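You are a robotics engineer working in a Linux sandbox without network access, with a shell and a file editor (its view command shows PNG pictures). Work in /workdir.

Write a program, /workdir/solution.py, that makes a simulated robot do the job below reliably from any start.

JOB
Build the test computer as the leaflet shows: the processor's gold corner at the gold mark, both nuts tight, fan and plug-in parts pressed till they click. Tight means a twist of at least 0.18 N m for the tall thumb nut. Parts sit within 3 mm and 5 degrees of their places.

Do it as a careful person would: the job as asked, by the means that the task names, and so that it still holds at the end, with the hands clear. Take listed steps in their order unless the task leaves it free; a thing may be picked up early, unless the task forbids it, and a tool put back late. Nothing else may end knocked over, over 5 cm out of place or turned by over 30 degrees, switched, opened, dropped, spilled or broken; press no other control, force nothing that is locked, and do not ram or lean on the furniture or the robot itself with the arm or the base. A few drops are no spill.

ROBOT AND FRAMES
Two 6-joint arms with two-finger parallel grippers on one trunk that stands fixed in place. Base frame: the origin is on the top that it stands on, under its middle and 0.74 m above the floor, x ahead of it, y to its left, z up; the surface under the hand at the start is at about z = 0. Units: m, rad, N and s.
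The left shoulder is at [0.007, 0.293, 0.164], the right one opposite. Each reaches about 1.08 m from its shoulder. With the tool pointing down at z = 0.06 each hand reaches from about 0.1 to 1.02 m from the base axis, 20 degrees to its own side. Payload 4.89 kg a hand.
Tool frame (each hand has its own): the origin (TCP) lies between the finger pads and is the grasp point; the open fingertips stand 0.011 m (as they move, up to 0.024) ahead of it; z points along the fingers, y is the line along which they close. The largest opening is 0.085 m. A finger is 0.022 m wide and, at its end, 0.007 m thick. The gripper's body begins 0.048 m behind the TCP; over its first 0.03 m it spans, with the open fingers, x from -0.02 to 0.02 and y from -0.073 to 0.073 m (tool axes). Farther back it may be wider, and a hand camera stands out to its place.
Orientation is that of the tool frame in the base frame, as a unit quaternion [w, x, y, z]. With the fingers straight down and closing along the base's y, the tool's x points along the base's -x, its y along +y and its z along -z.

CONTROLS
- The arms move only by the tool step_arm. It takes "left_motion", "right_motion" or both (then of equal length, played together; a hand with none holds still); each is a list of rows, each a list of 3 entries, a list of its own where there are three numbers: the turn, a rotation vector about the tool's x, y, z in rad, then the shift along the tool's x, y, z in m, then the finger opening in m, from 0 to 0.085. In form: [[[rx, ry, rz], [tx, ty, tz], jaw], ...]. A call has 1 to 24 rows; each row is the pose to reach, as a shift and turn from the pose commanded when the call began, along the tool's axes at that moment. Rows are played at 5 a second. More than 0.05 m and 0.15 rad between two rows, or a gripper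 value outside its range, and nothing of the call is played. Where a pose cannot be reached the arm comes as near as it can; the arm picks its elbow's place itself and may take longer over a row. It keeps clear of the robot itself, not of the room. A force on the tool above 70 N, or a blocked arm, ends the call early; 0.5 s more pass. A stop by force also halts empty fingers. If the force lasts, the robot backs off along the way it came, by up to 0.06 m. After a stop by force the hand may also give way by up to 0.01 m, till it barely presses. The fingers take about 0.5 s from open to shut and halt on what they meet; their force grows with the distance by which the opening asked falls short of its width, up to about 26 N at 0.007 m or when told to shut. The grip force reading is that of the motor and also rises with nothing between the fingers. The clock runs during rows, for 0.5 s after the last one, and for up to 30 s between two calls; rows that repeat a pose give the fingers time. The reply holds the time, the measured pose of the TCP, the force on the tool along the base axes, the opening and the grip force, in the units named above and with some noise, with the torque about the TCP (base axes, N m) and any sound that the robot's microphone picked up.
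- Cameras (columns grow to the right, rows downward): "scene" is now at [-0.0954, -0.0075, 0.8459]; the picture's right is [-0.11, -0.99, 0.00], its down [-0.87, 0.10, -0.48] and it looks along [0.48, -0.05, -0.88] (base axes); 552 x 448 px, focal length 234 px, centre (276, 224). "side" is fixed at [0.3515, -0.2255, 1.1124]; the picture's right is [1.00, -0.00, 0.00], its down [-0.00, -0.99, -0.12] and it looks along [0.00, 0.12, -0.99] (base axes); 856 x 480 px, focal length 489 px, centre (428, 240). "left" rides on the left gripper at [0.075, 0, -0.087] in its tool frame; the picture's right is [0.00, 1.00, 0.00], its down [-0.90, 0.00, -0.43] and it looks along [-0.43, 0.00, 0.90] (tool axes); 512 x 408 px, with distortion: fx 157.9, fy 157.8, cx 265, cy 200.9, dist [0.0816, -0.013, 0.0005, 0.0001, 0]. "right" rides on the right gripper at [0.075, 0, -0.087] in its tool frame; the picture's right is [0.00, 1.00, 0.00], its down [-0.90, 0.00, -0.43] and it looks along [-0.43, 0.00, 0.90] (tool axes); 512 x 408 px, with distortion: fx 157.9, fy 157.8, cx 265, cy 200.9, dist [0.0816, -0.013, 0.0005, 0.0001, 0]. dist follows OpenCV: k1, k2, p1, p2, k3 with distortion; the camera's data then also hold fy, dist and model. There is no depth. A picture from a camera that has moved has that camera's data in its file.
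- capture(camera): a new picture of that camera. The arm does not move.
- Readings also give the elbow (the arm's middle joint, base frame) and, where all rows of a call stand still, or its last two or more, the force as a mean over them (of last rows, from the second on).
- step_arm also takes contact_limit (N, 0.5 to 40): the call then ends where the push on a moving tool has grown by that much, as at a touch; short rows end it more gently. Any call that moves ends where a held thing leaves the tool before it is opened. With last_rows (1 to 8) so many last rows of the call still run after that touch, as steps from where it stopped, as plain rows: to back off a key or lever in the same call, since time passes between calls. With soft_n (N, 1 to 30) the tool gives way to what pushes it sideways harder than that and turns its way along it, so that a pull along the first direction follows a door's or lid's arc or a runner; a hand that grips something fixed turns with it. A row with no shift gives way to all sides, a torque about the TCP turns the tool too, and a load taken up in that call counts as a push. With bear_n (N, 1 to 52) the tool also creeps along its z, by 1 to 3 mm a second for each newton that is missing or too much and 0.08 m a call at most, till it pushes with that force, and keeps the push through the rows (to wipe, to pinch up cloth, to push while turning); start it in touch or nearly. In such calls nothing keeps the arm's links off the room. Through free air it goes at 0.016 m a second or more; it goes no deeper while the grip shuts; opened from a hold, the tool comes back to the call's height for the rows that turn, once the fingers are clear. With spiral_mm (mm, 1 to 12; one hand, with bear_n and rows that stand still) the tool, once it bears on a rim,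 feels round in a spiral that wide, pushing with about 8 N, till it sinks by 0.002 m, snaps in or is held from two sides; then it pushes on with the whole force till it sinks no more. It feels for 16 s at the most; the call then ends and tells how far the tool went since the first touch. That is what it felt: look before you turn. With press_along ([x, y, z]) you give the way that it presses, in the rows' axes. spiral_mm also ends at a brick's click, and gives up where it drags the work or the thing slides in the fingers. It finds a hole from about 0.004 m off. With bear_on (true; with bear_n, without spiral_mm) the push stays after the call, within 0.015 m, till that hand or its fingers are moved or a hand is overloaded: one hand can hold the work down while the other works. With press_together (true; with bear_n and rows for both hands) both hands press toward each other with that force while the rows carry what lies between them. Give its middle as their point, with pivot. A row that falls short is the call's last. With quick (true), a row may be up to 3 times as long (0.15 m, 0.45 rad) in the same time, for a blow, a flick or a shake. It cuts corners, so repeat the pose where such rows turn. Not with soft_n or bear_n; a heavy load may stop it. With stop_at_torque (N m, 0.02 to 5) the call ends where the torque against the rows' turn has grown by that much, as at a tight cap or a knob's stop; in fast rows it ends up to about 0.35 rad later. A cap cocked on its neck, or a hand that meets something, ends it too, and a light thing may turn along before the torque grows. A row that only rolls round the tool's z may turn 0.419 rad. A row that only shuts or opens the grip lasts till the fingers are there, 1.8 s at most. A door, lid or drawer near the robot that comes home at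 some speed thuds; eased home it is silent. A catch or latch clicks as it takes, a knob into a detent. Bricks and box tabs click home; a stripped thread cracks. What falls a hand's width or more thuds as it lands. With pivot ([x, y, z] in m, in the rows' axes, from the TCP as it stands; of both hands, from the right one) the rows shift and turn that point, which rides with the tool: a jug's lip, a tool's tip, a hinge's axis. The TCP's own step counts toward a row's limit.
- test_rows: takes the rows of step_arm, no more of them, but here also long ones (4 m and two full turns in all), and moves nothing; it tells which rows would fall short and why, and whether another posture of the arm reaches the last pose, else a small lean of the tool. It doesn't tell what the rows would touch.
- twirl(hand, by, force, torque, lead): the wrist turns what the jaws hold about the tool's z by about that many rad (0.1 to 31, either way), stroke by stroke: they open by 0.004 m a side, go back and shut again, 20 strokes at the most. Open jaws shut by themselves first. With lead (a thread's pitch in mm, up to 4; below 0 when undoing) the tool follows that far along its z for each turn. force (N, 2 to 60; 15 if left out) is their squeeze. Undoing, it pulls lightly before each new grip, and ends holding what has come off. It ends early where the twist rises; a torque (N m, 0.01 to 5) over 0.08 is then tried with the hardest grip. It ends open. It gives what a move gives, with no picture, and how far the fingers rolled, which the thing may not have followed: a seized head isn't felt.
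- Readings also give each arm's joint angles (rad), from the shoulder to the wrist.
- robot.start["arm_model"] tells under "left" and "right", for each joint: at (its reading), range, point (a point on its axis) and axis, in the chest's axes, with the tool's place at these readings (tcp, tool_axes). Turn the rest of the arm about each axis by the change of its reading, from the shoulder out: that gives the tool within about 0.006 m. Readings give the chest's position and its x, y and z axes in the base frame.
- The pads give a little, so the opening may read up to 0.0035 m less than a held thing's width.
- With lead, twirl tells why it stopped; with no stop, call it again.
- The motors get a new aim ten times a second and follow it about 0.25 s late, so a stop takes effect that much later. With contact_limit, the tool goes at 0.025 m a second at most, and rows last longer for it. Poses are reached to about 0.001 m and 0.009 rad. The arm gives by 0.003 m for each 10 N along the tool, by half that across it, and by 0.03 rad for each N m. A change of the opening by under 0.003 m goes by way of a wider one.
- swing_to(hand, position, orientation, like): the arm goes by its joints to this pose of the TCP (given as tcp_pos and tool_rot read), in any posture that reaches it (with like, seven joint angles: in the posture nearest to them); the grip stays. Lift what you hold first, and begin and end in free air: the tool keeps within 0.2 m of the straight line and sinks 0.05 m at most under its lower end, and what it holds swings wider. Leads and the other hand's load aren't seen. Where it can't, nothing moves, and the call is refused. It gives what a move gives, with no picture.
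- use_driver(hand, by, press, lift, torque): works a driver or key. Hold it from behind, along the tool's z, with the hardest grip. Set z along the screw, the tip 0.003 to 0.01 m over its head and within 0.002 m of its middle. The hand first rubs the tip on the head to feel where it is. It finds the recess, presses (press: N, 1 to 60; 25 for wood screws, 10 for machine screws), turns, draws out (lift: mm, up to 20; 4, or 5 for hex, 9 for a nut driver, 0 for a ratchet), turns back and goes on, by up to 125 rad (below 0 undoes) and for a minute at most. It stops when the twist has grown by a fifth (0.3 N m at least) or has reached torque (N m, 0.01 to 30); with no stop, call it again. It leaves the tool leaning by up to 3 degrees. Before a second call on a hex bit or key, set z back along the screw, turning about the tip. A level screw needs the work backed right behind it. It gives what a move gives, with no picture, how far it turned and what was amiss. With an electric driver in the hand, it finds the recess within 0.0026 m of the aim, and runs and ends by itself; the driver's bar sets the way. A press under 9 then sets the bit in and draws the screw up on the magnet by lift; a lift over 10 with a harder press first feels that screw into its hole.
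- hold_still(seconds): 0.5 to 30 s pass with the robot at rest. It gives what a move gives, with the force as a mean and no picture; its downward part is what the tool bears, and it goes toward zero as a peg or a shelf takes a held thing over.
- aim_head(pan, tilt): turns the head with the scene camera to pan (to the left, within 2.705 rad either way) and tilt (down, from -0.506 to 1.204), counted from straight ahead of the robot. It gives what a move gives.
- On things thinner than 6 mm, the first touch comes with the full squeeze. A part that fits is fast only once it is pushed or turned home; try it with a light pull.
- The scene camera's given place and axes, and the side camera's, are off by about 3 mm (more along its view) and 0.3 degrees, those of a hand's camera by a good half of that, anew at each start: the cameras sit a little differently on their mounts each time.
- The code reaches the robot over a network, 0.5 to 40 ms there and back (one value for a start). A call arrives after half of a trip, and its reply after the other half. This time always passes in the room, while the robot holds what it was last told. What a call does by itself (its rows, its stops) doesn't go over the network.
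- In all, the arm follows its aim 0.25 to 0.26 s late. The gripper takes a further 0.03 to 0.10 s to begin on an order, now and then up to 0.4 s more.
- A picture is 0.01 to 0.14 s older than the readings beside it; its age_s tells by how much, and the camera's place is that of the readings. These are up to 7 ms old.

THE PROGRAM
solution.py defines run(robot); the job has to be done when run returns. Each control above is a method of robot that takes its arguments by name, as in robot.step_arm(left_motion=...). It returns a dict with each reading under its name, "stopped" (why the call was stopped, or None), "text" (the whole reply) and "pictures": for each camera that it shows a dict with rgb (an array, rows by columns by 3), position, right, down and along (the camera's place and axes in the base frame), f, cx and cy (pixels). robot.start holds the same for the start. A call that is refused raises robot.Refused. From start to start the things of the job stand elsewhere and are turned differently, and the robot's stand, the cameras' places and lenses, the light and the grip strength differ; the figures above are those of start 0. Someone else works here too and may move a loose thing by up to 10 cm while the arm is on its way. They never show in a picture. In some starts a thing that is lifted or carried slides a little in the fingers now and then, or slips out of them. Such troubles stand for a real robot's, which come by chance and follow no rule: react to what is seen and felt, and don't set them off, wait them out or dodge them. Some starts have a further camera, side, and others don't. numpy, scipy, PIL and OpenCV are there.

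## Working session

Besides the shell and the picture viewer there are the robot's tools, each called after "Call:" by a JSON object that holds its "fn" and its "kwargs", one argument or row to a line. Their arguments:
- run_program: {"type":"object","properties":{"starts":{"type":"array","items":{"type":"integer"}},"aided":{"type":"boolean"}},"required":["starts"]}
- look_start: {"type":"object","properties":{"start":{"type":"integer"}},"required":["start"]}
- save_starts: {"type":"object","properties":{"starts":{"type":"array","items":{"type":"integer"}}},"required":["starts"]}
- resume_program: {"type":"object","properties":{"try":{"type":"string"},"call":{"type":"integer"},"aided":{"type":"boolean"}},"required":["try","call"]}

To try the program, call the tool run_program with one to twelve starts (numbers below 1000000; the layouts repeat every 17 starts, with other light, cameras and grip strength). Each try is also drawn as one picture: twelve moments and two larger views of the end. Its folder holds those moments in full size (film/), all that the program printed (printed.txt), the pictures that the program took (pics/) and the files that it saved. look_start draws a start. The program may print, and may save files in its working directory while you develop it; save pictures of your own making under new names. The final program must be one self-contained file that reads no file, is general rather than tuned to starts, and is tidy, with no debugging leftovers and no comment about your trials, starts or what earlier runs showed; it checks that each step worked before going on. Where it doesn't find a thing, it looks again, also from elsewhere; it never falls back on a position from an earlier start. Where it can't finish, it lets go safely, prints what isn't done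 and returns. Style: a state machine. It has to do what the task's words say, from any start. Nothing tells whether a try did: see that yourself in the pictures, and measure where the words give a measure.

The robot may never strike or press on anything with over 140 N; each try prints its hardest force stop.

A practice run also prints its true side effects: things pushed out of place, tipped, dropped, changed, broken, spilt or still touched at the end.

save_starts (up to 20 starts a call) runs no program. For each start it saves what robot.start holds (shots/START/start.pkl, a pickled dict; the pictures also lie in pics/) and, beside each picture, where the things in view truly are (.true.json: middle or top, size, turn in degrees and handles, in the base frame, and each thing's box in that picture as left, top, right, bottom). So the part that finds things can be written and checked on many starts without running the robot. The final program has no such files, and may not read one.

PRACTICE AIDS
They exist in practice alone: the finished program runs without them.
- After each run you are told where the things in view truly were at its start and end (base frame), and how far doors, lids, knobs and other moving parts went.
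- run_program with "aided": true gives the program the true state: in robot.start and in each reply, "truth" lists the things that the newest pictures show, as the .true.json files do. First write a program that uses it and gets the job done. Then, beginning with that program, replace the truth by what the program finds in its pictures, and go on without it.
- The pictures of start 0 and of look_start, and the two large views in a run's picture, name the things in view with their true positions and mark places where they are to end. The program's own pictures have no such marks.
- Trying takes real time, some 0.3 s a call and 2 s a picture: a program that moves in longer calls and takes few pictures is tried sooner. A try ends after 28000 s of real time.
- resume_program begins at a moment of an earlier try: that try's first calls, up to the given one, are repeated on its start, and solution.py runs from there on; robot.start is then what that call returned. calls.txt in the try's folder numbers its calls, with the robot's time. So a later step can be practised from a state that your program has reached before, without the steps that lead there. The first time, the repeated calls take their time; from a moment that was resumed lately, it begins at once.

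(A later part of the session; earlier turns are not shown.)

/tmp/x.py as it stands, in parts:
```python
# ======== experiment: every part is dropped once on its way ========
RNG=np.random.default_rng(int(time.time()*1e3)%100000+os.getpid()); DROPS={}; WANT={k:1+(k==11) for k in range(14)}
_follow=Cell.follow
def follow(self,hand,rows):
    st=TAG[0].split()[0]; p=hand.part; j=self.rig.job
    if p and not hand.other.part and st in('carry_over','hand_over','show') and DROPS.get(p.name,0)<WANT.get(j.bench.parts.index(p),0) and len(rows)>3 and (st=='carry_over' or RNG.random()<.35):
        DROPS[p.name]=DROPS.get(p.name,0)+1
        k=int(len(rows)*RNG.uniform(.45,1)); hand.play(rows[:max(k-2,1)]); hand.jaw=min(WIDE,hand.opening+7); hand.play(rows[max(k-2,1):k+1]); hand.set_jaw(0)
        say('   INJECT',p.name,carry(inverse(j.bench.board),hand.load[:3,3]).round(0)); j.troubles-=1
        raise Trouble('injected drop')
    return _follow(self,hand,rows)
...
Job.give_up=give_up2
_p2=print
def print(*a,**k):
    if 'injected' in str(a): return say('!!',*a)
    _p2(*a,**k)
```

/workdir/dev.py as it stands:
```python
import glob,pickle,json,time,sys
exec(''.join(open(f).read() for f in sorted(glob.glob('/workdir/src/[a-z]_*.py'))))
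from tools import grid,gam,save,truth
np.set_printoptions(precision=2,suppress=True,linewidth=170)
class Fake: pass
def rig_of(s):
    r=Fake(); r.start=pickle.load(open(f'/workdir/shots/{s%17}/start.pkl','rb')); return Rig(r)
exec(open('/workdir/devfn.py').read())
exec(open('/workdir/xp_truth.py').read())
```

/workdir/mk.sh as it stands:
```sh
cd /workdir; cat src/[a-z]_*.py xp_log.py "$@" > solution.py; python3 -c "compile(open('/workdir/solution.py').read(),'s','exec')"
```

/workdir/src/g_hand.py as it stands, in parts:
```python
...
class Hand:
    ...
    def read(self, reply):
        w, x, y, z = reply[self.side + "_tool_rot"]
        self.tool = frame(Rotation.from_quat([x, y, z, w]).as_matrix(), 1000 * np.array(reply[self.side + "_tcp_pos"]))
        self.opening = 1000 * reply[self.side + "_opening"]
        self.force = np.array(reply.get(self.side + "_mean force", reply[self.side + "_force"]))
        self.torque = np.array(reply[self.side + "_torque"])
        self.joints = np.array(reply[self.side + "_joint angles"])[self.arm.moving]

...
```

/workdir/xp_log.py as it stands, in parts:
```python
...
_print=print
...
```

Call:
{"fn": "run_program", "kwargs": {
  "starts": [17,23,27,33],
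  "aided": true
}}

```text
start 17: the program crashed; ended at 106 s after 59 calls; force stops 0; side effects: none; picture: runs/023_start17/film.png
truly, at the start (base frame, m): salvaged processor middle [0.265, 0.105, 0.02], turned -90.0 degrees; copper block middle [0.265, 0.175, 0.022], turned -90.0 degrees; finned cooler middle [0.176, -0.074, 0.019], turned -108.0 degrees; backup battery middle [0.356, -0.438, 0.019], turned -13.0 degrees; tall thumb nut middle [0.386, 0.081, 0.027], turned -56.0 degrees; tall thumb nut middle [0.467, 0.146, 0.027], turned 149.0 degrees; cooling fan middle [0.367, 0.185, 0.021], turned -54.0 degrees; memory module middle [0.315, -0.314, 0.025], turned -90.0 degrees; memory module middle [0.315, -0.274, 0.025], turned -90.0 degrees; memory module middle [0.315, -0.354, 0.025], turned -90.0 degrees; memory module middle [0.315, -0.394, 0.025], turned -90.0 degrees; network card middle [0.573, -0.41, 0.006], turned 25.0 degrees; buzzer middle [0.182, 0.061, 0.008], turned 117.0 degrees; disk drive middle [0.45, 0.24, 0.058], turned -90.0 degrees; leaflet middle [0.65, -0.057, 0.133], turned -91.0 degrees; computer kitting board middle [0.375, -0.085, 0.016], turned -90.0 degrees
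truly, at the end (base frame, m): salvaged processor middle [0.285, 0.059, 0.017], turned -92.0 degrees; copper block middle [0.265, 0.175, 0.022], turned -90.0 degrees; finned cooler middle [0.176, -0.074, 0.019], turned -108.0 degrees; backup battery middle [0.356, -0.438, 0.019], turned -13.0 degrees; tall thumb nut middle [0.386, 0.081, 0.027], turned -56.0 degrees; tall thumb nut middle [0.467, 0.146, 0.027], turned 149.0 degrees; cooling fan middle [0.367, 0.185, 0.021], turned -54.0 degrees; memory module middle [0.315, -0.314, 0.025], turned -90.0 degrees; memory module middle [0.315, -0.274, 0.025], turned -90.0 degrees; memory module middle [0.315, -0.354, 0.025], turned -90.0 degrees; memory module middle [0.315, -0.394, 0.025], turned -90.0 degrees; network card middle [0.573, -0.41, 0.006], turned 25.0 degrees; buzzer middle [0.182, 0.061, 0.008], turned 117.0 degrees; disk drive middle [0.45, 0.24, 0.058], turned -90.0 degrees; computer test bed middle [0.33, -0.085, 0.031], turned -90.0 degrees; computer kitting board middle [0.375, -0.085, 0.016], turned -90.0 degrees
e=OUT)
                 ~~~~~^^^^^^^^^^^^^
  File "solution.py", line 2725, in print
    if 'injected' in str(a): return say('!!',*a)
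                                    ~~~^^^^^^^^^
  File "solution.py", line 2628, in say
    def say(*a): print(*a,file=OUT)
                 ~~~~~^^^^^^^^^^^^^
  File "solution.py", line 2725, in print
    if 'injected' in str(a): return say('!!',*a)
                                    ~~~^^^^^^^^^
  File "solution.py", line 2628, in say
    def say(*a): print(*a,file=OUT)
                 ~~~~~^^^^^^^^^^^^^
  File "solution.py", line 2725, in print
    if 'injected' in str(a): return say('!!',*a)
                                    ~~~^^^^^^^^^
  File "solution.py", line 2628, in say
    def say(*a): print(*a,file=OUT)
                 ~~~~~^^^^^^^^^^^^^
  File "solution.py", line 2725, in print
    if 'injected' in str(a): return say('!!',*a)
                                    ~~~^^^^^^^^^
  File "solution.py", line 2628, in say
    def say(*a): print(*a,file=OUT)
                 ~~~~~^^^^^^^^^^^^^
  File "solution.py", line 2725, in print
    if 'injected' in str(a): return say('!!',*a)
                                    ~~~^^^^^^^^^
  File "solution.py", line 2628, in say
    def say(*a): print(*a,file=OUT)
                 ~~~~~^^^^^^^^^^^^^
  File "solution.py", line 2725, in print
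    if 'injected' in str(a): return say('!!',*a)
                                    ~~~^^^^^^^^^
  File "solution.py", line 2628, in say
    def say(*a): print(*a,file=OUT)
                 ~~~~~^^^^^^^^^^^^^
  File "solution.py", line 2725, in print
    if 'injected' in str(a): return say('!!',*a)
                                    ~~~^^^^^^^^^
  File "solution.py", line 2628, in say
    def say(*a): print(*a,file=OUT)
                 ~~~~~^^^^^^^^^^^^^
  File "solution.py", line 2725, in print
    if 'injected' in str(a): return say('!!',*a)
                                    ~~~^^^^^^^^^
  File "solution.py", line 2628, in say
    def say(*a): print(*a,file=OUT)
                 ~~~~~^^^^^^^^^^^^^
  File "solution.py", line 2725, in print
    if 'injected' in str(a): return say('!!',*a)
                                    ~~~^^^^^^^^^
  File "solution.py", line 2628, in say
    def say(*a): print(*a,file=OUT)
                 ~~~~~^^^^^^^^^^^^^
  File "solution.py", line 2725, in print
    if 'injected' in str(a): return say('!!',*a)
                                    ~~~^^^^^^^^^
RecursionError: maximum recursion depth exceeded

start 23: the program crashed; ended at 109 s after 65 calls; force stops 0; side effects: none; picture: runs/023_start23/film.png
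truly, at the start (base frame, m): salvaged processor middle [0.265, 0.105, 0.02], turned -90.0 degrees; copper block middle [0.265, 0.175, 0.022], turned -90.0 degrees; finned cooler middle [0.209, 0.267, 0.029], turned 159.0 degrees; backup battery middle [0.191, -0.292, 0.009], turned -75.0 degrees; tall thumb nut middle [0.449, 0.037, 0.027], turned -82.0 degrees; tall thumb nut middle [0.4, 0.184, 0.027], turned -180.0 degrees; cooling fan middle [0.336, 0.287, 0.019], turned -170.0 degrees; memory module middle [0.315, -0.314, 0.025], turned -90.0 degrees; memory module middle [0.315, -0.274, 0.025], turned -90.0 degrees; memory module middle [0.315, -0.354, 0.025], turned -90.0 degrees; memory module middle [0.315, -0.394, 0.025], turned -90.0 degrees; network card middle [0.495, -0.083, 0.014], turned 167.0 degrees; buzzer middle [0.543, 0.33, 0.012], turned -96.0 degrees; disk drive middle [0.45, 0.24, 0.058], turned -90.0 degrees; leaflet middle [0.669, -0.105, 0.133], turned -92.0 degrees; computer kitting board middle [0.375, -0.085, 0.016], turned -90.0 degrees
truly, at the end (base frame, m): salvaged processor middle [0.265, 0.101, 0.02], turned -90.0 degrees; copper block middle [0.265, 0.175, 0.022], turned -90.0 degrees; finned cooler middle [0.209, 0.267, 0.029], turned 159.0 degrees; backup battery middle [0.191, -0.292, 0.009], turned -75.0 degrees; tall thumb nut middle [0.449, 0.037, 0.027], turned -82.0 degrees; tall thumb nut middle [0.4, 0.184, 0.027], turned -180.0 degrees; cooling fan middle [0.336, 0.287, 0.019], turned -170.0 degrees; memory module middle [0.315, -0.314, 0.025], turned -90.0 degrees; memory module middle [0.315, -0.274, 0.025], turned -90.0 degrees; memory module middle [0.315, -0.354, 0.025], turned -90.0 degrees; memory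 module middle [0.315, -0.394, 0.025], turned -90.0 degrees; network card middle [0.495, -0.083, 0.014], turned 167.0 degrees; buzzer middle [0.543, 0.33, 0.012], turned -96.0 degrees; disk drive middle [0.45, 0.24, 0.058], turned -90.0 degrees; computer test bed middle [0.33, -0.085, 0.031], turned -90.0 degrees; computer kitting board middle [0.375, -0.085, 0.016], turned -90.0 degrees
e=OUT)
                 ~~~~~^^^^^^^^^^^^^
  File "solution.py", line 2725, in print
    if 'injected' in str(a): return say('!!',*a)
                                    ~~~^^^^^^^^^
  File "solution.py", line 2628, in say
    def say(*a): print(*a,file=OUT)
                 ~~~~~^^^^^^^^^^^^^
  File "solution.py", line 2725, in print
    if 'injected' in str(a): return say('!!',*a)
                                    ~~~^^^^^^^^^
  File "solution.py", line 2628, in say
    def say(*a): print(*a,file=OUT)
                 ~~~~~^^^^^^^^^^^^^
  File "solution.py", line 2725, in print
    if 'injected' in str(a): return say('!!',*a)
                                    ~~~^^^^^^^^^
  File "solution.py", line 2628, in say
    def say(*a): print(*a,file=OUT)
                 ~~~~~^^^^^^^^^^^^^
  File "solution.py", line 2725, in print
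    if 'injected' in str(a): return say('!!',*a)
                                    ~~~^^^^^^^^^
  File "solution.py", line 2628, in say
    def say(*a): print(*a,file=OUT)
                 ~~~~~^^^^^^^^^^^^^
  File "solution.py", line 2725, in print
    if 'injected' in str(a): return say('!!',*a)
                                    ~~~^^^^^^^^^
  File "solution.py", line 2628, in say
    def say(*a): print(*a,file=OUT)
                 ~~~~~^^^^^^^^^^^^^
  File "solution.py", line 2725, in print
    if 'injected' in str(a): return say('!!',*a)
                                    ~~~^^^^^^^^^
  File "solution.py", line 2628, in say
    def say(*a): print(*a,file=OUT)
                 ~~~~~^^^^^^^^^^^^^
  File "solution.py", line 2725, in print
    if 'injected' in str(a): return say('!!',*a)
                                    ~~~^^^^^^^^^
  File "solution.py", line 2628, in say
    def say(*a): print(*a,file=OUT)
                 ~~~~~^^^^^^^^^^^^^
  File "solution.py", line 2725, in print
    if 'injected' in str(a): return say('!!',*a)
                                    ~~~^^^^^^^^^
  File "solution.py", line 2628, in say
    def say(*a): print(*a,file=OUT)
                 ~~~~~^^^^^^^^^^^^^
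  File "solution.py", line 2725, in print
    if 'injected' in str(a): return say('!!',*a)
                                    ~~~^^^^^^^^^
  File "solution.py", line 2628, in say
    def say(*a): print(*a,file=OUT)
                 ~~~~~^^^^^^^^^^^^^
  File "solution.py", line 2725, in print
    if 'injected' in str(a): return say('!!',*a)
                                    ~~~^^^^^^^^^
RecursionError: maximum recursion depth exceeded

start 27: the program crashed; ended at 99 s after 52 calls; force stops 0; side effects: none; picture: runs/023_start27/film.png
truly, at the start (base frame, m): salvaged processor middle [0.165, 0.205, 0.02], turned -90.0 degrees; copper block middle [0.165, 0.275, 0.022], turned -90.0 degrees; finned cooler middle [0.093, -0.002, 0.019], turned -88.0 degrees; backup battery middle [0.29, -0.397, 0.011], turned -145.0 degrees; tall thumb nut middle [0.356, 0.199, 0.027], turned -37.0 degrees; tall thumb nut middle [0.383, 0.254, 0.027], turned -140.0 degrees; cooling fan middle [0.275, 0.406, 0.014], turned 144.0 degrees; memory module middle [0.215, -0.214, 0.025], turned -90.0 degrees; memory module middle [0.215, -0.174, 0.025], turned -90.0 degrees; memory module middle [0.215, -0.254, 0.025], turned -90.0 degrees; memory module middle [0.215, -0.294, 0.025], turned -90.0 degrees; network card middle [0.355, -0.221, 0.028], turned -80.0 degrees; buzzer middle [0.398, 0.152, 0.017], turned -36.0 degrees; disk drive middle [0.35, 0.34, 0.058], turned -90.0 degrees; leaflet middle [0.575, -0.051, 0.133], turned -88.0 degrees
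truly, at the end (base frame, m): salvaged processor middle [0.231, 0.091, 0.022], turned 101.0 degrees; copper block middle [0.165, 0.275, 0.022], turned -90.0 degrees; finned cooler middle [0.093, -0.002, 0.019], turned -88.0 degrees; backup battery middle [0.29, -0.397, 0.011], turned -145.0 degrees; tall thumb nut middle [0.356, 0.199, 0.027], turned -37.0 degrees; tall thumb nut middle [0.383, 0.254, 0.027], turned -140.0 degrees; cooling fan middle [0.275, 0.406, 0.014], turned 144.0 degrees; memory module middle [0.215, -0.214, 0.025], turned -90.0 degrees; memory module middle [0.215, -0.174, 0.025], turned -90.0 degrees; memory module middle [0.215, -0.254, 0.025], turned -90.0 degrees; memory module middle [0.215, -0.294, 0.025], turned -90.0 degrees; network card middle [0.355, -0.221, 0.028], turned -80.0 degrees; buzzer middle [0.398, 0.152, 0.017], turned -36.0 degrees; disk drive middle [0.35, 0.34, 0.058], turned -90.0 degrees; computer test bed middle [0.23, 0.015, 0.031], turned -90.0 degrees; computer kitting board middle [0.275, 0.015, 0.016], turned -90.0 degrees
e=OUT)
                 ~~~~~^^^^^^^^^^^^^
  File "solution.py", line 2725, in print
    if 'injected' in str(a): return say('!!',*a)
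                                    ~~~^^^^^^^^^
  File "solution.py", line 2628, in say
    def say(*a): print(*a,file=OUT)
                 ~~~~~^^^^^^^^^^^^^
  File "solution.py", line 2725, in print
    if 'injected' in str(a): return say('!!',*a)
                                    ~~~^^^^^^^^^
  File "solution.py", line 2628, in say
    def say(*a): print(*a,file=OUT)
                 ~~~~~^^^^^^^^^^^^^
  File "solution.py", line 2725, in print
    if 'injected' in str(a): return say('!!',*a)
                                    ~~~^^^^^^^^^
  File "solution.py", line 2628, in say
    def say(*a): print(*a,file=OUT)
                 ~~~~~^^^^^^^^^^^^^
  File "solution.py", line 2725, in print
    if 'injected' in str(a): return say('!!',*a)
                                    ~~~^^^^^^^^^
  File "solution.py", line 2628, in say
    def say(*a): print(*a,file=OUT)
                 ~~~~~^^^^^^^^^^^^^
  File "solution.py", line 2725, in print
    if 'injected' in str(a): return say('!!',*a)
                                    ~~~^^^^^^^^^
  File "solution.py", line 2628, in say
    def say(*a): print(*a,file=OUT)
                 ~~~~~^^^^^^^^^^^^^
  File "solution.py", line 2725, in print
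    if 'injected' in str(a): return say('!!',*a)
                                    ~~~^^^^^^^^^
  File "solution.py", line 2628, in say
    def say(*a): print(*a,file=OUT)
                 ~~~~~^^^^^^^^^^^^^
  File "solution.py", line 2725, in print
    if 'injected' in str(a): return say('!!',*a)
                                    ~~~^^^^^^^^^
  File "solution.py", line 2628, in say
    def say(*a): print(*a,file=OUT)
                 ~~~~~^^^^^^^^^^^^^
  File "solution.py", line 2725, in print
    if 'injected' in str(a): return say('!!',*a)
                                    ~~~^^^^^^^^^
  File "solution.py", line 2628, in say
    def say(*a): print(*a,file=OUT)
                 ~~~~~^^^^^^^^^^^^^
  File "solution.py", line 2725, in print
    if 'injected' in str(a): return say('!!',*a)
                                    ~~~^^^^^^^^^
  File "solution.py", line 2628, in say
    def say(*a): print(*a,file=OUT)
                 ~~~~~^^^^^^^^^^^^^
  File "solution.py", line 2725, in print
    if 'injected' in str(a): return say('!!',*a)
                                    ~~~^^^^^^^^^
RecursionError: maximum recursion depth exceeded

start 33: the program crashed; ended at 109 s after 58 calls; force stops 0; side effects: none; picture: runs/023_start33/film.png
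truly, at the start (base frame, m): salvaged processor middle [0.265, 0.105, 0.02], turned -90.0 degrees; copper block middle [0.265, 0.175, 0.022], turned -90.0 degrees; finned cooler middle [0.201, 0.309, 0.019], turned -108.0 degrees; backup battery middle [0.47, -0.482, 0.016], turned 117.0 degrees; tall thumb nut middle [0.481, 0.05, 0.027], turned 162.0 degrees; tall thumb nut middle [0.379, 0.163, 0.027], turned -134.0 degrees; cooling fan middle [0.352, 0.23, 0.024], turned -147.0 degrees; memory module middle [0.315, -0.314, 0.025], turned -90.0 degrees; memory module middle [0.315, -0.274, 0.025], turned -90.0 degrees; memory module middle [0.315, -0.354, 0.025], turned -90.0 degrees; memory module middle [0.315, -0.394, 0.025], turned -90.0 degrees; network card middle [0.457, -0.372, 0.016], turned 22.0 degrees; buzzer middle [0.537, 0.105, 0.008], turned 94.0 degrees; disk drive middle [0.45, 0.24, 0.058], turned -90.0 degrees; leaflet middle [0.668, -0.049, 0.133], turned -93.0 degrees; computer kitting board middle [0.375, -0.085, 0.016], turned -90.0 degrees
truly, at the end (base frame, m): salvaged processor middle [0.264, 0.104, 0.02], turned -86.0 degrees; copper block middle [0.265, 0.175, 0.022], turned -90.0 degrees; finned cooler middle [0.201, 0.309, 0.019], turned -108.0 degrees; backup battery middle [0.47, -0.482, 0.016], turned 117.0 degrees; tall thumb nut middle [0.481, 0.05, 0.027], turned 162.0 degrees; tall thumb nut middle [0.379, 0.163, 0.027], turned -134.0 degrees; cooling fan middle [0.352, 0.23, 0.024], turned -147.0 degrees; memory module middle [0.315, -0.314, 0.025], turned -90.0 degrees; memory module middle [0.315, -0.274, 0.025], turned -90.0 degrees; memory module middle [0.315, -0.354, 0.025], turned -90.0 degrees; memory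 module middle [0.315, -0.394, 0.025], turned -90.0 degrees; network card middle [0.457, -0.372, 0.016], turned 22.0 degrees; buzzer middle [0.537, 0.105, 0.008], turned 94.0 degrees; disk drive middle [0.45, 0.24, 0.058], turned -90.0 degrees; computer test bed middle [0.33, -0.085, 0.031], turned -90.0 degrees; computer kitting board middle [0.375, -0.085, 0.016], turned -90.0 degrees
e=OUT)
                 ~~~~~^^^^^^^^^^^^^
  File "solution.py", line 2725, in print
    if 'injected' in str(a): return say('!!',*a)
                                    ~~~^^^^^^^^^
  File "solution.py", line 2628, in say
    def say(*a): print(*a,file=OUT)
                 ~~~~~^^^^^^^^^^^^^
  File "solution.py", line 2725, in print
    if 'injected' in str(a): return say('!!',*a)
                                    ~~~^^^^^^^^^
  File "solution.py", line 2628, in say
    def say(*a): print(*a,file=OUT)
                 ~~~~~^^^^^^^^^^^^^
  File "solution.py", line 2725, in print
    if 'injected' in str(a): return say('!!',*a)
                                    ~~~^^^^^^^^^
  File "solution.py", line 2628, in say
    def say(*a): print(*a,file=OUT)
                 ~~~~~^^^^^^^^^^^^^
  File "solution.py", line 2725, in print
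    if 'injected' in str(a): return say('!!',*a)
                                    ~~~^^^^^^^^^
  File "solution.py", line 2628, in say
    def say(*a): print(*a,file=OUT)
                 ~~~~~^^^^^^^^^^^^^
  File "solution.py", line 2725, in print
    if 'injected' in str(a): return say('!!',*a)
                                    ~~~^^^^^^^^^
  File "solution.py", line 2628, in say
    def say(*a): print(*a,file=OUT)
                 ~~~~~^^^^^^^^^^^^^
  File "solution.py", line 2725, in print
    if 'injected' in str(a): return say('!!',*a)
                                    ~~~^^^^^^^^^
  File "solution.py", line 2628, in say
    def say(*a): print(*a,file=OUT)
                 ~~~~~^^^^^^^^^^^^^
  File "solution.py", line 2725, in print
    if 'injected' in str(a): return say('!!',*a)
                                    ~~~^^^^^^^^^
  File "solution.py", line 2628, in say
    def say(*a): print(*a,file=OUT)
                 ~~~~~^^^^^^^^^^^^^
  File "solution.py", line 2725, in print
    if 'injected' in str(a): return say('!!',*a)
                                    ~~~^^^^^^^^^
  File "solution.py", line 2628, in say
    def say(*a): print(*a,file=OUT)
                 ~~~~~^^^^^^^^^^^^^
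  File "solution.py", line 2725, in print
    if 'injected' in str(a): return say('!!',*a)
                                    ~~~^^^^^^^^^
  File "solution.py", line 2628, in say
    def say(*a): print(*a,file=OUT)
                 ~~~~~^^^^^^^^^^^^^
  File "solution.py", line 2725, in print
    if 'injected' in str(a): return say('!!',*a)
                                    ~~~^^^^^^^^^
RecursionError: maximum recursion depth exceeded
```

```bash
cd /workdir && python3 - <<'E'
s=open('xp_drop.py').read()
s=s[:s.index('_p2=print')]+'''_p2=print
def print(*a,**k):
    if 'injected' in str(a) and 'file' not in k: return _print('!!',*a,file=OUT)
    _p2(*a,**k)
'''
s=s.replace('uniform(.45,1)','uniform(.6,1)')
open('xp_drop.py','w').write(s)
E
sed 's/%s/{k:1+(k==11) for k in range(14)}/' xp_drop.py > /tmp/x.py; cp /tmp/x.py xtmp.py; export OMP_NUM_THREADS=1 OPENBLAS_NUM_THREADS=1; X=xtmp.py timeout 300 python3 fake.py 3 2>&1 | head -12 | cut -c1-200; grep -c INJECT /tmp/fake3.txt; sh mk.sh /tmp/x.py
```

```text
IK? set_down memory module 1
IK? set_down memory module 1
IK? set_down memory module 1
The test computer is built.
3 sim 1060 pics 184 cpu 103
14
```

```bash
cd /workdir && ls && cat mk.sh && cat xp_drop.py && wc -l src/*.py solution.py && tail -60 solution.py
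```

```text
MR.pkl
a1.py
a2.py
a3.py
a4.py
a5.py
a6.py
a7.py
a8.py
a9.py
ba.py
base0.py
bf.py
bl.py
bm
bm.py
bm2.py
bm3.py
bm4.py
bm5.py
bs.py
cal0.pkl
close.pkl
dbg.py
dev.py
devfn.py
e1.py
e2.py
e3.py
e4.py
ed.py
fake.py
found_0.pkl
found_10.pkl
lg.sh
lg2.py
m1.py
m2.py
m3.py
m4.py
m5.py
m6.py
m7.py
mk.sh
pics
q1.py
q10.py
q2.py
q3.py
q4.py
q5.py
q6.py
q7.py
q8.py
q9.py
r1.py
r2.py
r3.py
r4.py
r5.py
runs
s1.py
s2.py
s3.py
shots
slips.py
solution.py
src
src_ctx10
src_ctx11
src_ctx3
src_ctx4
src_ctx5
src_ctx7
start0
t2.py
t_find.py
t_plan.py
tools.py
truths.pkl
u1.py
u2.py
u3.py
u4.py
u5.py
u6.py
u7.py
u8.py
v
w1.py
w2.py
w3.py
w4.py
w5.py
w6.py
w7.py
w8.py
xp1.py
xp2.py
xp3.py
xp4.py
xp5.py
xp6.py
xp7.py
xp_common.py
xp_drop.py
xp_log.py
xp_truth.py
xtmp.py
y1.py
y2.py
y3.py
z1.py
z2.py
z3.py
z4.py
z5.py
z6.py
z7.py
z8.py
z9.py
cd /workdir; cat src/[a-z]_*.py xp_log.py "$@" > solution.py; python3 -c "compile(open('/workdir/solution.py').read(),'s','exec')"


# ======== experiment: every part is dropped once on its way ========
RNG=np.random.default_rng(int(time.time()*1e3)%100000+os.getpid()); DROPS={}; WANT=%s
_follow=Cell.follow
def follow(self,hand,rows):
    st=TAG[0].split()[0]; p=hand.part; j=self.rig.job
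    if p and not hand.other.part and st in('carry_over','hand_over','show') and DROPS.get(p.name,0)<WANT.get(j.bench.parts.index(p),0) and len(rows)>3 and (st=='carry_over' or RNG.random()<.35):
        DROPS[p.name]=DROPS.get(p.name,0)+1
        k=int(len(rows)*RNG.uniform(.6,1)); hand.play(rows[:max(k-2,1)]); hand.jaw=min(WIDE,hand.opening+7); hand.play(rows[max(k-2,1):k+1]); hand.set_jaw(0)
        say('   INJECT',p.name,carry(inverse(j.bench.board),hand.load[:3,3]).round(0)); j.troubles-=1
        raise Trouble('injected drop')
    return _follow(self,hand,rows)
Cell.follow=follow
_gu=Job.give_up
def give_up2(self):
    _gu(self); say('   GIVEUP',self.part.name); _print('GIVEUP',self.part.name); self.part.fitted=True; self.reviews=9
    for h in self.cell.hands: h.part=None
    return self.next_part if self.bench.parts.index(self.part)>2 else self.finish
Job.give_up=give_up2
_p2=print
def print(*a,**k):
    if 'injected' in str(a) and 'file' not in k: return _print('!!',*a,file=OUT)
    _p2(*a,**k)
   178 src/a_geometry.py
   192 src/b_shape.py
   224 src/c_view.py
   135 src/d_models.py
   167 src/e_parts.py
   213 src/f_find.py
   284 src/g_hand.py
   384 src/h_plan.py
   323 src/i_cell.py
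   520 src/k_job.py
  2726 solution.py
  5346 total
        if after: after(self,r,s,*a,**k)
        return r
    g.__name__=name; setattr(cls,name,g)
def desc(w):
    if w is None: return '-'
    g=w.grip; return '%s w%.0f o%.0f c%.1f+%.1f tip%s z%s y%s'%(w.hand.side[0],g.width,w.opening,g.cost,w.cost,carry(g.pose,[0,0,tip_depth(g.width)]).round(0),g.pose[:3,2].round(1),g.pose[:3,1].round(1))
def enter(name):
    def before(self):
        TAG[0]=name+' '+(self.part.name if self.part else ''); say(TAG[0],'#%d t%.0f real%.0f'%(getattr(self.rig,'n',0),getattr(self.rig,'last',{'time_s':0})['time_s'],time.time()-T0))
    return before
for n_,f_ in list(vars(Job).items()):
    if callable(f_) and n_ not in('__init__','run','begin_afresh','check_hold','press','seat','height','look_with_both','demand','ease','listen') and f_.__code__.co_argcount==1: wrap(Job,n_,before=enter(n_))
wrap(Job,'judge',lambda s,r,_: s.bench.astray(s.part)[0]<15 and say('    astray %.1f %.1f'%s.bench.astray(s.part)))
wrap(Job,'plan',lambda s,r,_: say('   ',desc(s.pick),'->',desc(s.put),'' if s.meeting is None else 'PASS'))
wrap(Cell,'calibrate',lambda s,r,_,*a: say('    cal %.2f'%r,untwist(s.bench.board).round(2).tolist(),[untwist(inverse(MOUNT)@h.mount).round(2).tolist() for h in s.hands]))
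wrap(Cell,'take_stock',lambda s,r,_,*a,**k: [say('    stock',p.name,None if p.pose is None else p.middle) for p in s.bench.parts if not p.fitted and p.holder is None])
wrap(Cell,'measure',lambda s,r,_,p,T,V: say('    measure',p.name,'%.2f'%r[0],difference(r[1],T),['%.2f'%likeness(p.design.shape,r[1][None],[v])[0] for v in V],'tilt %.0f'%np.degrees(np.arccos(np.clip(r[1][2,2],-1,1))),near_truth(s.rig,carry(r[1],p.design.middle))))
def _load(s,r,old,h,V,*a):
    say('    load',r,difference(h.carried,old),['%.2f'%likeness(h.part.design.shape,(V[0].tool@h.carried)[None],[v])[0] for v in V],near_truth(s.rig,carry(V[0].tool@h.carried,h.part.design.middle)))
wrap(Cell,'measure_load',_load,lambda s,h,V,*a:h.carried)
wrap(Cell,'measure_board',lambda s,r,old,V: say('    board',difference(s.bench.board,old).round(2)[[0,1,5]].tolist(),difference(s.bench.board,s.bench.kit).round(2)[[0,1,5]].tolist()),lambda s,V:s.bench.board)
wrap(Cell,'measure_pins',lambda s,r,old,h: say('    pins',r,untwist(inverse(old)@h.carried)[5].round(0),'est yaw %.0f'%np.degrees(np.arctan2(h.load[1,0],h.load[0,0])),near_truth(s.rig,carry(h.load,h.part.design.middle))),lambda s,h:h.carried)
wrap(Cell,'recognise',lambda s,r,_,p,V: say('    cred %.2f doubt %.2f'%(r,p.doubt),p.middle,'tilt %.0f'%np.degrees(np.arccos(np.clip(p.pose[2,2],-1,1))),near_truth(s.rig,p.middle)))
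wrap(Cell,'measure_seated',lambda s,r,_,p,V: say('    seated',p.name,'cred %.2f'%r[0],difference(r[1],s.bench.seat_near(p,r[1])),near_truth(s.rig,carry(r[1],p.design.middle))))
wrap(Cell,'guesses',lambda s,r,_,p,V,pl,*a,**k: len(pl)>200 and say('    guesses',p.name,*[carry(T,p.design.middle).round(0) for T in r]))
_print=print
def print(*a,**k):
    if 'file' not in k: _print('!!',*a,file=OUT)
    e=sys.exc_info()[1]
    if e is not None and not isinstance(e,Trouble): _print('!! BUG',traceback.format_exc()[-700:],file=OUT); _print('BUG',traceback.format_exc()[-400:])
    _print(*a,**k)
def run(robot):
    spy=Spy(robot); job=Job(spy); spy.rig=job.rig; job.rig.job=job
    try: job.run()
    finally:
        pickle.dump(dict(log=LOG,start={k:v for k,v in robot.start.items() if k!='pictures'},mounts={h.side:h.mount for h in job.cell.hands},board=job.bench.board),open('log.pkl','wb'))


# ======== experiment: every part is dropped once on its way ========
RNG=np.random.default_rng(int(time.time()*1e3)%100000+os.getpid()); DROPS={}; WANT={k:1+(k==11) for k in range(14)}
_follow=Cell.follow
def follow(self,hand,rows):
    st=TAG[0].split()[0]; p=hand.part; j=self.rig.job
    if p and not hand.other.part and st in('carry_over','hand_over','show') and DROPS.get(p.name,0)<WANT.get(j.bench.parts.index(p),0) and len(rows)>3 and (st=='carry_over' or RNG.random()<.35):
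        DROPS[p.name]=DROPS.get(p.name,0)+1
        k=int(len(rows)*RNG.uniform(.6,1)); hand.play(rows[:max(k-2,1)]); hand.jaw=min(WIDE,hand.opening+7); hand.play(rows[max(k-2,1):k+1]); hand.set_jaw(0)
        say('   INJECT',p.name,carry(inverse(j.bench.board),hand.load[:3,3]).round(0)); j.troubles-=1
        raise Trouble('injected drop')
    return _follow(self,hand,rows)
Cell.follow=follow
_gu=Job.give_up
def give_up2(self):
    _gu(self); say('   GIVEUP',self.part.name); _print('GIVEUP',self.part.name); self.part.fitted=True; self.reviews=9
    for h in self.cell.hands: h.part=None
    return self.next_part if self.bench.parts.index(self.part)>2 else self.finish
Job.give_up=give_up2
_p2=print
def print(*a,**k):
    if 'injected' in str(a) and 'file' not in k: return _print('!!',*a,file=OUT)
    _p2(*a,**k)
```

Call:
{"fn": "run_program", "kwargs": {
  "starts": [17,23,27,33],
  "aided": true
}}

```text
start 17: the program ran to its end; ended at 2949 s after 1761 calls; force stops 0; side effects: none; picture: runs/024_start17/film.png
truly, at the start (base frame, m): salvaged processor middle [0.265, 0.105, 0.02], turned -90.0 degrees; copper block middle [0.265, 0.175, 0.022], turned -90.0 degrees; finned cooler middle [0.176, -0.074, 0.019], turned -108.0 degrees; backup battery middle [0.356, -0.438, 0.019], turned -13.0 degrees; tall thumb nut middle [0.386, 0.081, 0.027], turned -56.0 degrees; tall thumb nut middle [0.467, 0.146, 0.027], turned 149.0 degrees; cooling fan middle [0.367, 0.185, 0.021], turned -54.0 degrees; memory module middle [0.315, -0.314, 0.025], turned -90.0 degrees; memory module middle [0.315, -0.274, 0.025], turned -90.0 degrees; memory module middle [0.315, -0.354, 0.025], turned -90.0 degrees; memory module middle [0.315,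 -0.394, 0.025], turned -90.0 degrees; network card middle [0.573, -0.41, 0.006], turned 25.0 degrees; buzzer middle [0.182, 0.061, 0.008], turned 117.0 degrees; disk drive middle [0.45, 0.24, 0.058], turned -90.0 degrees; leaflet middle [0.65, -0.057, 0.133], turned -91.0 degrees; computer kitting board middle [0.375, -0.085, 0.016], turned -90.0 degrees
truly, at the end (base frame, m): salvaged processor middle [0.364, -0.056, 0.028], turned -90.0 degrees; copper block middle [0.364, -0.057, 0.035], turned 90.0 degrees; finned cooler middle [0.365, -0.057, 0.057], turned -90.0 degrees; backup battery middle [0.258, -0.05, 0.031], turned -90.0 degrees; tall thumb nut middle [0.364, -0.009, 0.063], turned 86.0 degrees; tall thumb nut middle [0.364, -0.103, 0.063], turned 130.0 degrees; cooling fan middle [0.365, -0.057, 0.076], turned 180.0 degrees; memory module middle [0.331, -0.143, 0.039], turned -90.0 degrees; memory module middle [0.331, -0.164, 0.039], turned -90.0 degrees; memory module middle [0.331, -0.182, 0.039], turned -90.0 degrees; memory module middle [0.293, -0.34, 0.022], turned 90.0 degrees; network card middle [0.294, -0.039, 0.049], turned -90.0 degrees; buzzer middle [0.268, -0.117, 0.033], turned 90.0 degrees; disk drive middle [0.357, 0.033, 0.07], turned 90.0 degrees; scrap tray middle [0.245, 0.595, 0.013], turned -92.0 degrees; red thumb nut middle [0.375, 0.672, 0.083], turned -90.0 degrees
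copper block: the fingers did not close on it as they should
memory module 1: the fingers met something
memory module 3: the fingers met something
memory module 3: the fingers met something
memory module 3: it does not go in
GIVEUP memory module 4
The test computer is built.

start 23: the program ran to its end; ended at 4964 s after 3129 calls; force stops 0; side effects: none; picture: runs/024_start23/film.png
truly, at the start (base frame, m): salvaged processor middle [0.265, 0.105, 0.02], turned -90.0 degrees; copper block middle [0.265, 0.175, 0.022], turned -90.0 degrees; finned cooler middle [0.209, 0.267, 0.029], turned 159.0 degrees; backup battery middle [0.191, -0.292, 0.009], turned -75.0 degrees; tall thumb nut middle [0.449, 0.037, 0.027], turned -82.0 degrees; tall thumb nut middle [0.4, 0.184, 0.027], turned -180.0 degrees; cooling fan middle [0.336, 0.287, 0.019], turned -170.0 degrees; memory module middle [0.315, -0.314, 0.025], turned -90.0 degrees; memory module middle [0.315, -0.274, 0.025], turned -90.0 degrees; memory module middle [0.315, -0.354, 0.025], turned -90.0 degrees; memory module middle [0.315, -0.394, 0.025], turned -90.0 degrees; network card middle [0.495, -0.083, 0.014], turned 167.0 degrees; buzzer middle [0.543, 0.33, 0.012], turned -96.0 degrees; disk drive middle [0.45, 0.24, 0.058], turned -90.0 degrees; leaflet middle [0.669, -0.105, 0.133], turned -92.0 degrees; computer kitting board middle [0.375, -0.085, 0.016], turned -90.0 degrees
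truly, at the end (base frame, m): salvaged processor middle [0.365, -0.057, 0.028], turned -90.0 degrees; copper block middle [0.365, -0.057, 0.035], turned 0.0 degrees; finned cooler middle [0.365, -0.059, 0.057], turned 90.0 degrees; backup battery middle [0.318, -0.047, 0.031], turned 74.0 degrees; tall thumb nut middle [0.364, -0.011, 0.063], turned -144.0 degrees; tall thumb nut middle [0.364, -0.105, 0.063], turned -20.0 degrees; cooling fan middle [0.365, -0.059, 0.076], turned 90.0 degrees; memory module middle [0.331, -0.143, 0.039], turned -90.0 degrees; memory module middle [0.331, -0.164, 0.039], turned -90.0 degrees; memory module middle [0.325, -0.338, 0.02], turned -90.0 degrees; memory module middle [0.318, -0.374, 0.026], turned -90.0 degrees; network card middle [0.294, -0.041, 0.048], turned -90.0 degrees; buzzer middle [0.338, -0.06, 0.032], turned 84.0 degrees; disk drive middle [0.146, -0.193, 0.05], turned -90.0 degrees; scrap tray middle [0.245, 0.595, 0.013], turned -92.0 degrees; red thumb nut middle [0.375, 0.672, 0.083], turned -90.0 degrees
have enough dimensions (has 0, gufunc core with signature (n?,k),(k,m?)->(n?,m?) requires 1)

disk drive: matmul: Input operand 1 does not have enough dimensions (has 0, gufunc core with signature (n?,k),(k,m?)->(n?,m?) requires 1)
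disk drive: the right hand was stopped on its way
BUG ion.py", line 2093, in measure_board
    self.bench.move_board(board)
    ~~~~~~~~~~~~~~~~~~~~~^^^^^^^
  File "solution.py", line 1434, in move_board
    part.pose = board @ inverse(self.board) @ part.pose
                ~~~~~~~~~~~~~~~~~~~~~~~~~~~~^~~~~~~~~~~
ValueError: matmul: Input operand 1 does not have enough dimensions (has 0, gufunc core with signature (n?,k),(k,m?)->(n?,m?) requires 1)

disk drive: matmul: Input operand 1 does not have enough dimensions (has 0, gufunc core with signature (n?,k),(k,m?)->(n?,m?) requires 1)
BUG ion.py", line 2093, in measure_board
    self.bench.move_board(board)
    ~~~~~~~~~~~~~~~~~~~~~^^^^^^^
  File "solution.py", line 1434, in move_board
    part.pose = board @ inverse(self.board) @ part.pose
                ~~~~~~~~~~~~~~~~~~~~~~~~~~~~^~~~~~~~~~~
ValueError: matmul: Input operand 1 does not have enough dimensions (has 0, gufunc core with signature (n?,k),(k,m?)->(n?,m?) requires 1)

disk drive: matmul: Input operand 1 does not have enough dimensions (has 0, gufunc core with signature (n?,k),(k,m?)->(n?,m?) requires 1)
BUG ion.py", line 2093, in measure_board
    self.bench.move_board(board)
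    ~~~~~~~~~~~~~~~~~~~~~^^^^^^^
  File "solution.py", line 1434, in move_board
    part.pose = board @ inverse(self.board) @ part.pose
                ~~~~~~~~~~~~~~~~~~~~~~~~~~~~^~~~~~~~~~~
ValueError: matmul: Input operand 1 does not have enough dimensions (has 0, gufunc core with signature (n?,k),(k,m?)->(n?,m?) requires 1)

disk drive: matmul: Input operand 1 does not have enough dimensions (has 0, gufunc core with signature (n?,k),(k,m?)->(n?,m?) requires 1)
BUG ion.py", line 2093, in measure_board
    self.bench.move_board(board)
    ~~~~~~~~~~~~~~~~~~~~~^^^^^^^
  File "solution.py", line 1434, in move_board
    part.pose = board @ inverse(self.board) @ part.pose
                ~~~~~~~~~~~~~~~~~~~~~~~~~~~~^~~~~~~~~~~
ValueError: matmul: Input operand 1 does not have enough dimensions (has 0, gufunc core with signature (n?,k),(k,m?)->(n?,m?) requires 1)

disk drive: matmul: Input operand 1 does not have enough dimensions (has 0, gufunc core with signature (n?,k),(k,m?)->(n?,m?) requires 1)
GIVEUP disk drive
The test computer is built.

start 27: the program ran to its end; ended at 529 s after 263 calls; force stops 0; side effects: none; picture: runs/024_start27/film.png
truly, at the start (base frame, m): salvaged processor middle [0.165, 0.205, 0.02], turned -90.0 degrees; copper block middle [0.165, 0.275, 0.022], turned -90.0 degrees; finned cooler middle [0.093, -0.002, 0.019], turned -88.0 degrees; backup battery middle [0.29, -0.397, 0.011], turned -145.0 degrees; tall thumb nut middle [0.356, 0.199, 0.027], turned -37.0 degrees; tall thumb nut middle [0.383, 0.254, 0.027], turned -140.0 degrees; cooling fan middle [0.275, 0.406, 0.014], turned 144.0 degrees; memory module middle [0.215, -0.214, 0.025], turned -90.0 degrees; memory module middle [0.215,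 -0.174, 0.025], turned -90.0 degrees; memory module middle [0.215, -0.254, 0.025], turned -90.0 degrees; memory module middle [0.215, -0.294, 0.025], turned -90.0 degrees; network card middle [0.355, -0.221, 0.028], turned -80.0 degrees; buzzer middle [0.398, 0.152, 0.017], turned -36.0 degrees; disk drive middle [0.35, 0.34, 0.058], turned -90.0 degrees; leaflet middle [0.575, -0.051, 0.133], turned -88.0 degrees
truly, at the end (base frame, m): salvaged processor middle [0.487, -0.317, 0.002], turned -90.0 degrees; copper block middle [0.165, 0.275, 0.022], turned -90.0 degrees; finned cooler middle [0.093, -0.002, 0.019], turned -88.0 degrees; backup battery middle [0.29, -0.397, 0.011], turned -145.0 degrees; tall thumb nut middle [0.356, 0.199, 0.027], turned -37.0 degrees; tall thumb nut middle [0.383, 0.254, 0.027], turned -140.0 degrees; cooling fan middle [0.275, 0.406, 0.014], turned 144.0 degrees; memory module middle [0.215, -0.214, 0.025], turned -90.0 degrees; memory module middle [0.215, -0.174, 0.025], turned -90.0 degrees; memory module middle [0.215, -0.254, 0.025], turned -90.0 degrees; memory module middle [0.215, -0.294, 0.025], turned -90.0 degrees; network card middle [0.355, -0.221, 0.028], turned -80.0 degrees; buzzer middle [0.398, 0.152, 0.017], turned -36.0 degrees; disk drive middle [0.35, 0.34, 0.058], turned -90.0 degrees; computer test bed middle [0.23, 0.015, 0.031], turned -90.0 degrees; computer kitting board middle [0.275, 0.015, 0.016], turned -90.0 degrees
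GIVEUP processor
Not done: copper block, cooler, nut 1, nut 2, fan, memory module 1, memory module 2, memory module 3, memory module 4, network card, buzzer, battery, disk drive

start 33: the program ran to its end; ended at 3647 s after 2053 calls; force stops 2, the hardest at 70 N; side effects: none; picture: runs/024_start33/film.png
truly, at the start (base frame, m): salvaged processor middle [0.265, 0.105, 0.02], turned -90.0 degrees; copper block middle [0.265, 0.175, 0.022], turned -90.0 degrees; finned cooler middle [0.201, 0.309, 0.019], turned -108.0 degrees; backup battery middle [0.47, -0.482, 0.016], turned 117.0 degrees; tall thumb nut middle [0.481, 0.05, 0.027], turned 162.0 degrees; tall thumb nut middle [0.379, 0.163, 0.027], turned -134.0 degrees; cooling fan middle [0.352, 0.23, 0.024], turned -147.0 degrees; memory module middle [0.315, -0.314, 0.025], turned -90.0 degrees; memory module middle [0.315, -0.274, 0.025], turned -90.0 degrees; memory module middle [0.315, -0.354, 0.025], turned -90.0 degrees; memory module middle [0.315, -0.394, 0.025], turned -90.0 degrees; network card middle [0.457, -0.372, 0.016], turned 22.0 degrees; buzzer middle [0.537, 0.105, 0.008], turned 94.0 degrees; disk drive middle [0.45, 0.24, 0.058], turned -90.0 degrees; leaflet middle [0.668, -0.049, 0.133], turned -93.0 degrees; computer kitting board middle [0.375, -0.085, 0.016], turned -90.0 degrees
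truly, at the end (base frame, m): salvaged processor middle [0.364, -0.057, 0.028], turned -90.0 degrees; copper block middle [0.365, -0.057, 0.035], turned 180.0 degrees; finned cooler middle [0.364, -0.057, 0.057], turned -90.0 degrees; backup battery middle [0.443, 0.152, 0.019], turned 90.0 degrees; tall thumb nut middle [0.364, -0.011, 0.063], turned 58.0 degrees; tall thumb nut middle [0.364, -0.105, 0.063], turned -178.0 degrees; cooling fan middle [0.364, -0.057, 0.076], turned 90.0 degrees; memory module middle [0.336, -0.24, 0.011], turned -115.0 degrees; memory module middle [0.331, -0.164, 0.039], turned -90.0 degrees; memory module middle [0.324, -0.291, 0.022], turned 90.0 degrees; memory module middle [0.286, -0.31, 0.027], turned 90.0 degrees; network card middle [0.295, -0.04, 0.049], turned -90.0 degrees; buzzer middle [0.537, 0.105, 0.008], turned 94.0 degrees; disk drive middle [0.144, -0.196, 0.05], turned -90.0 degrees; scrap tray middle [0.245, 0.595, 0.013], turned -92.0 degrees; red thumb nut middle [0.375, 0.672, 0.083], turned -90.0 degrees
~~~~
ValueError: matmul: Input operand 1 does not have enough dimensions (has 0, gufunc core with signature (n?,k),(k,m?)->(n?,m?) requires 1)

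disk drive: matmul: Input operand 1 does not have enough dimensions (has 0, gufunc core with signature (n?,k),(k,m?)->(n?,m?) requires 1)
BUG ion.py", line 2093, in measure_board
    self.bench.move_board(board)
    ~~~~~~~~~~~~~~~~~~~~~^^^^^^^
  File "solution.py", line 1434, in move_board
    part.pose = board @ inverse(self.board) @ part.pose
                ~~~~~~~~~~~~~~~~~~~~~~~~~~~~^~~~~~~~~~~
ValueError: matmul: Input operand 1 does not have enough dimensions (has 0, gufunc core with signature (n?,k),(k,m?)->(n?,m?) requires 1)

disk drive: matmul: Input operand 1 does not have enough dimensions (has 0, gufunc core with signature (n?,k),(k,m?)->(n?,m?) requires 1)
BUG ion.py", line 2093, in measure_board
    self.bench.move_board(board)
    ~~~~~~~~~~~~~~~~~~~~~^^^^^^^
  File "solution.py", line 1434, in move_board
    part.pose = board @ inverse(self.board) @ part.pose
                ~~~~~~~~~~~~~~~~~~~~~~~~~~~~^~~~~~~~~~~
ValueError: matmul: Input operand 1 does not have enough dimensions (has 0, gufunc core with signature (n?,k),(k,m?)->(n?,m?) requires 1)

disk drive: matmul: Input operand 1 does not have enough dimensions (has 0, gufunc core with signature (n?,k),(k,m?)->(n?,m?) requires 1)
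BUG ion.py", line 2093, in measure_board
    self.bench.move_board(board)
    ~~~~~~~~~~~~~~~~~~~~~^^^^^^^
  File "solution.py", line 1434, in move_board
    part.pose = board @ inverse(self.board) @ part.pose
                ~~~~~~~~~~~~~~~~~~~~~~~~~~~~^~~~~~~~~~~
ValueError: matmul: Input operand 1 does not have enough dimensions (has 0, gufunc core with signature (n?,k),(k,m?)->(n?,m?) requires 1)

disk drive: matmul: Input operand 1 does not have enough dimensions (has 0, gufunc core with signature (n?,k),(k,m?)->(n?,m?) requires 1)
BUG ion.py", line 2093, in measure_board
    self.bench.move_board(board)
    ~~~~~~~~~~~~~~~~~~~~~^^^^^^^
  File "solution.py", line 1434, in move_board
    part.pose = board @ inverse(self.board) @ part.pose
                ~~~~~~~~~~~~~~~~~~~~~~~~~~~~^~~~~~~~~~~
ValueError: matmul: Input operand 1 does not have enough dimensions (has 0, gufunc core with signature (n?,k),(k,m?)->(n?,m?) requires 1)

disk drive: matmul: Input operand 1 does not have enough dimensions (has 0, gufunc core with signature (n?,k),(k,m?)->(n?,m?) requires 1)
GIVEUP disk drive
The test computer is built.
```

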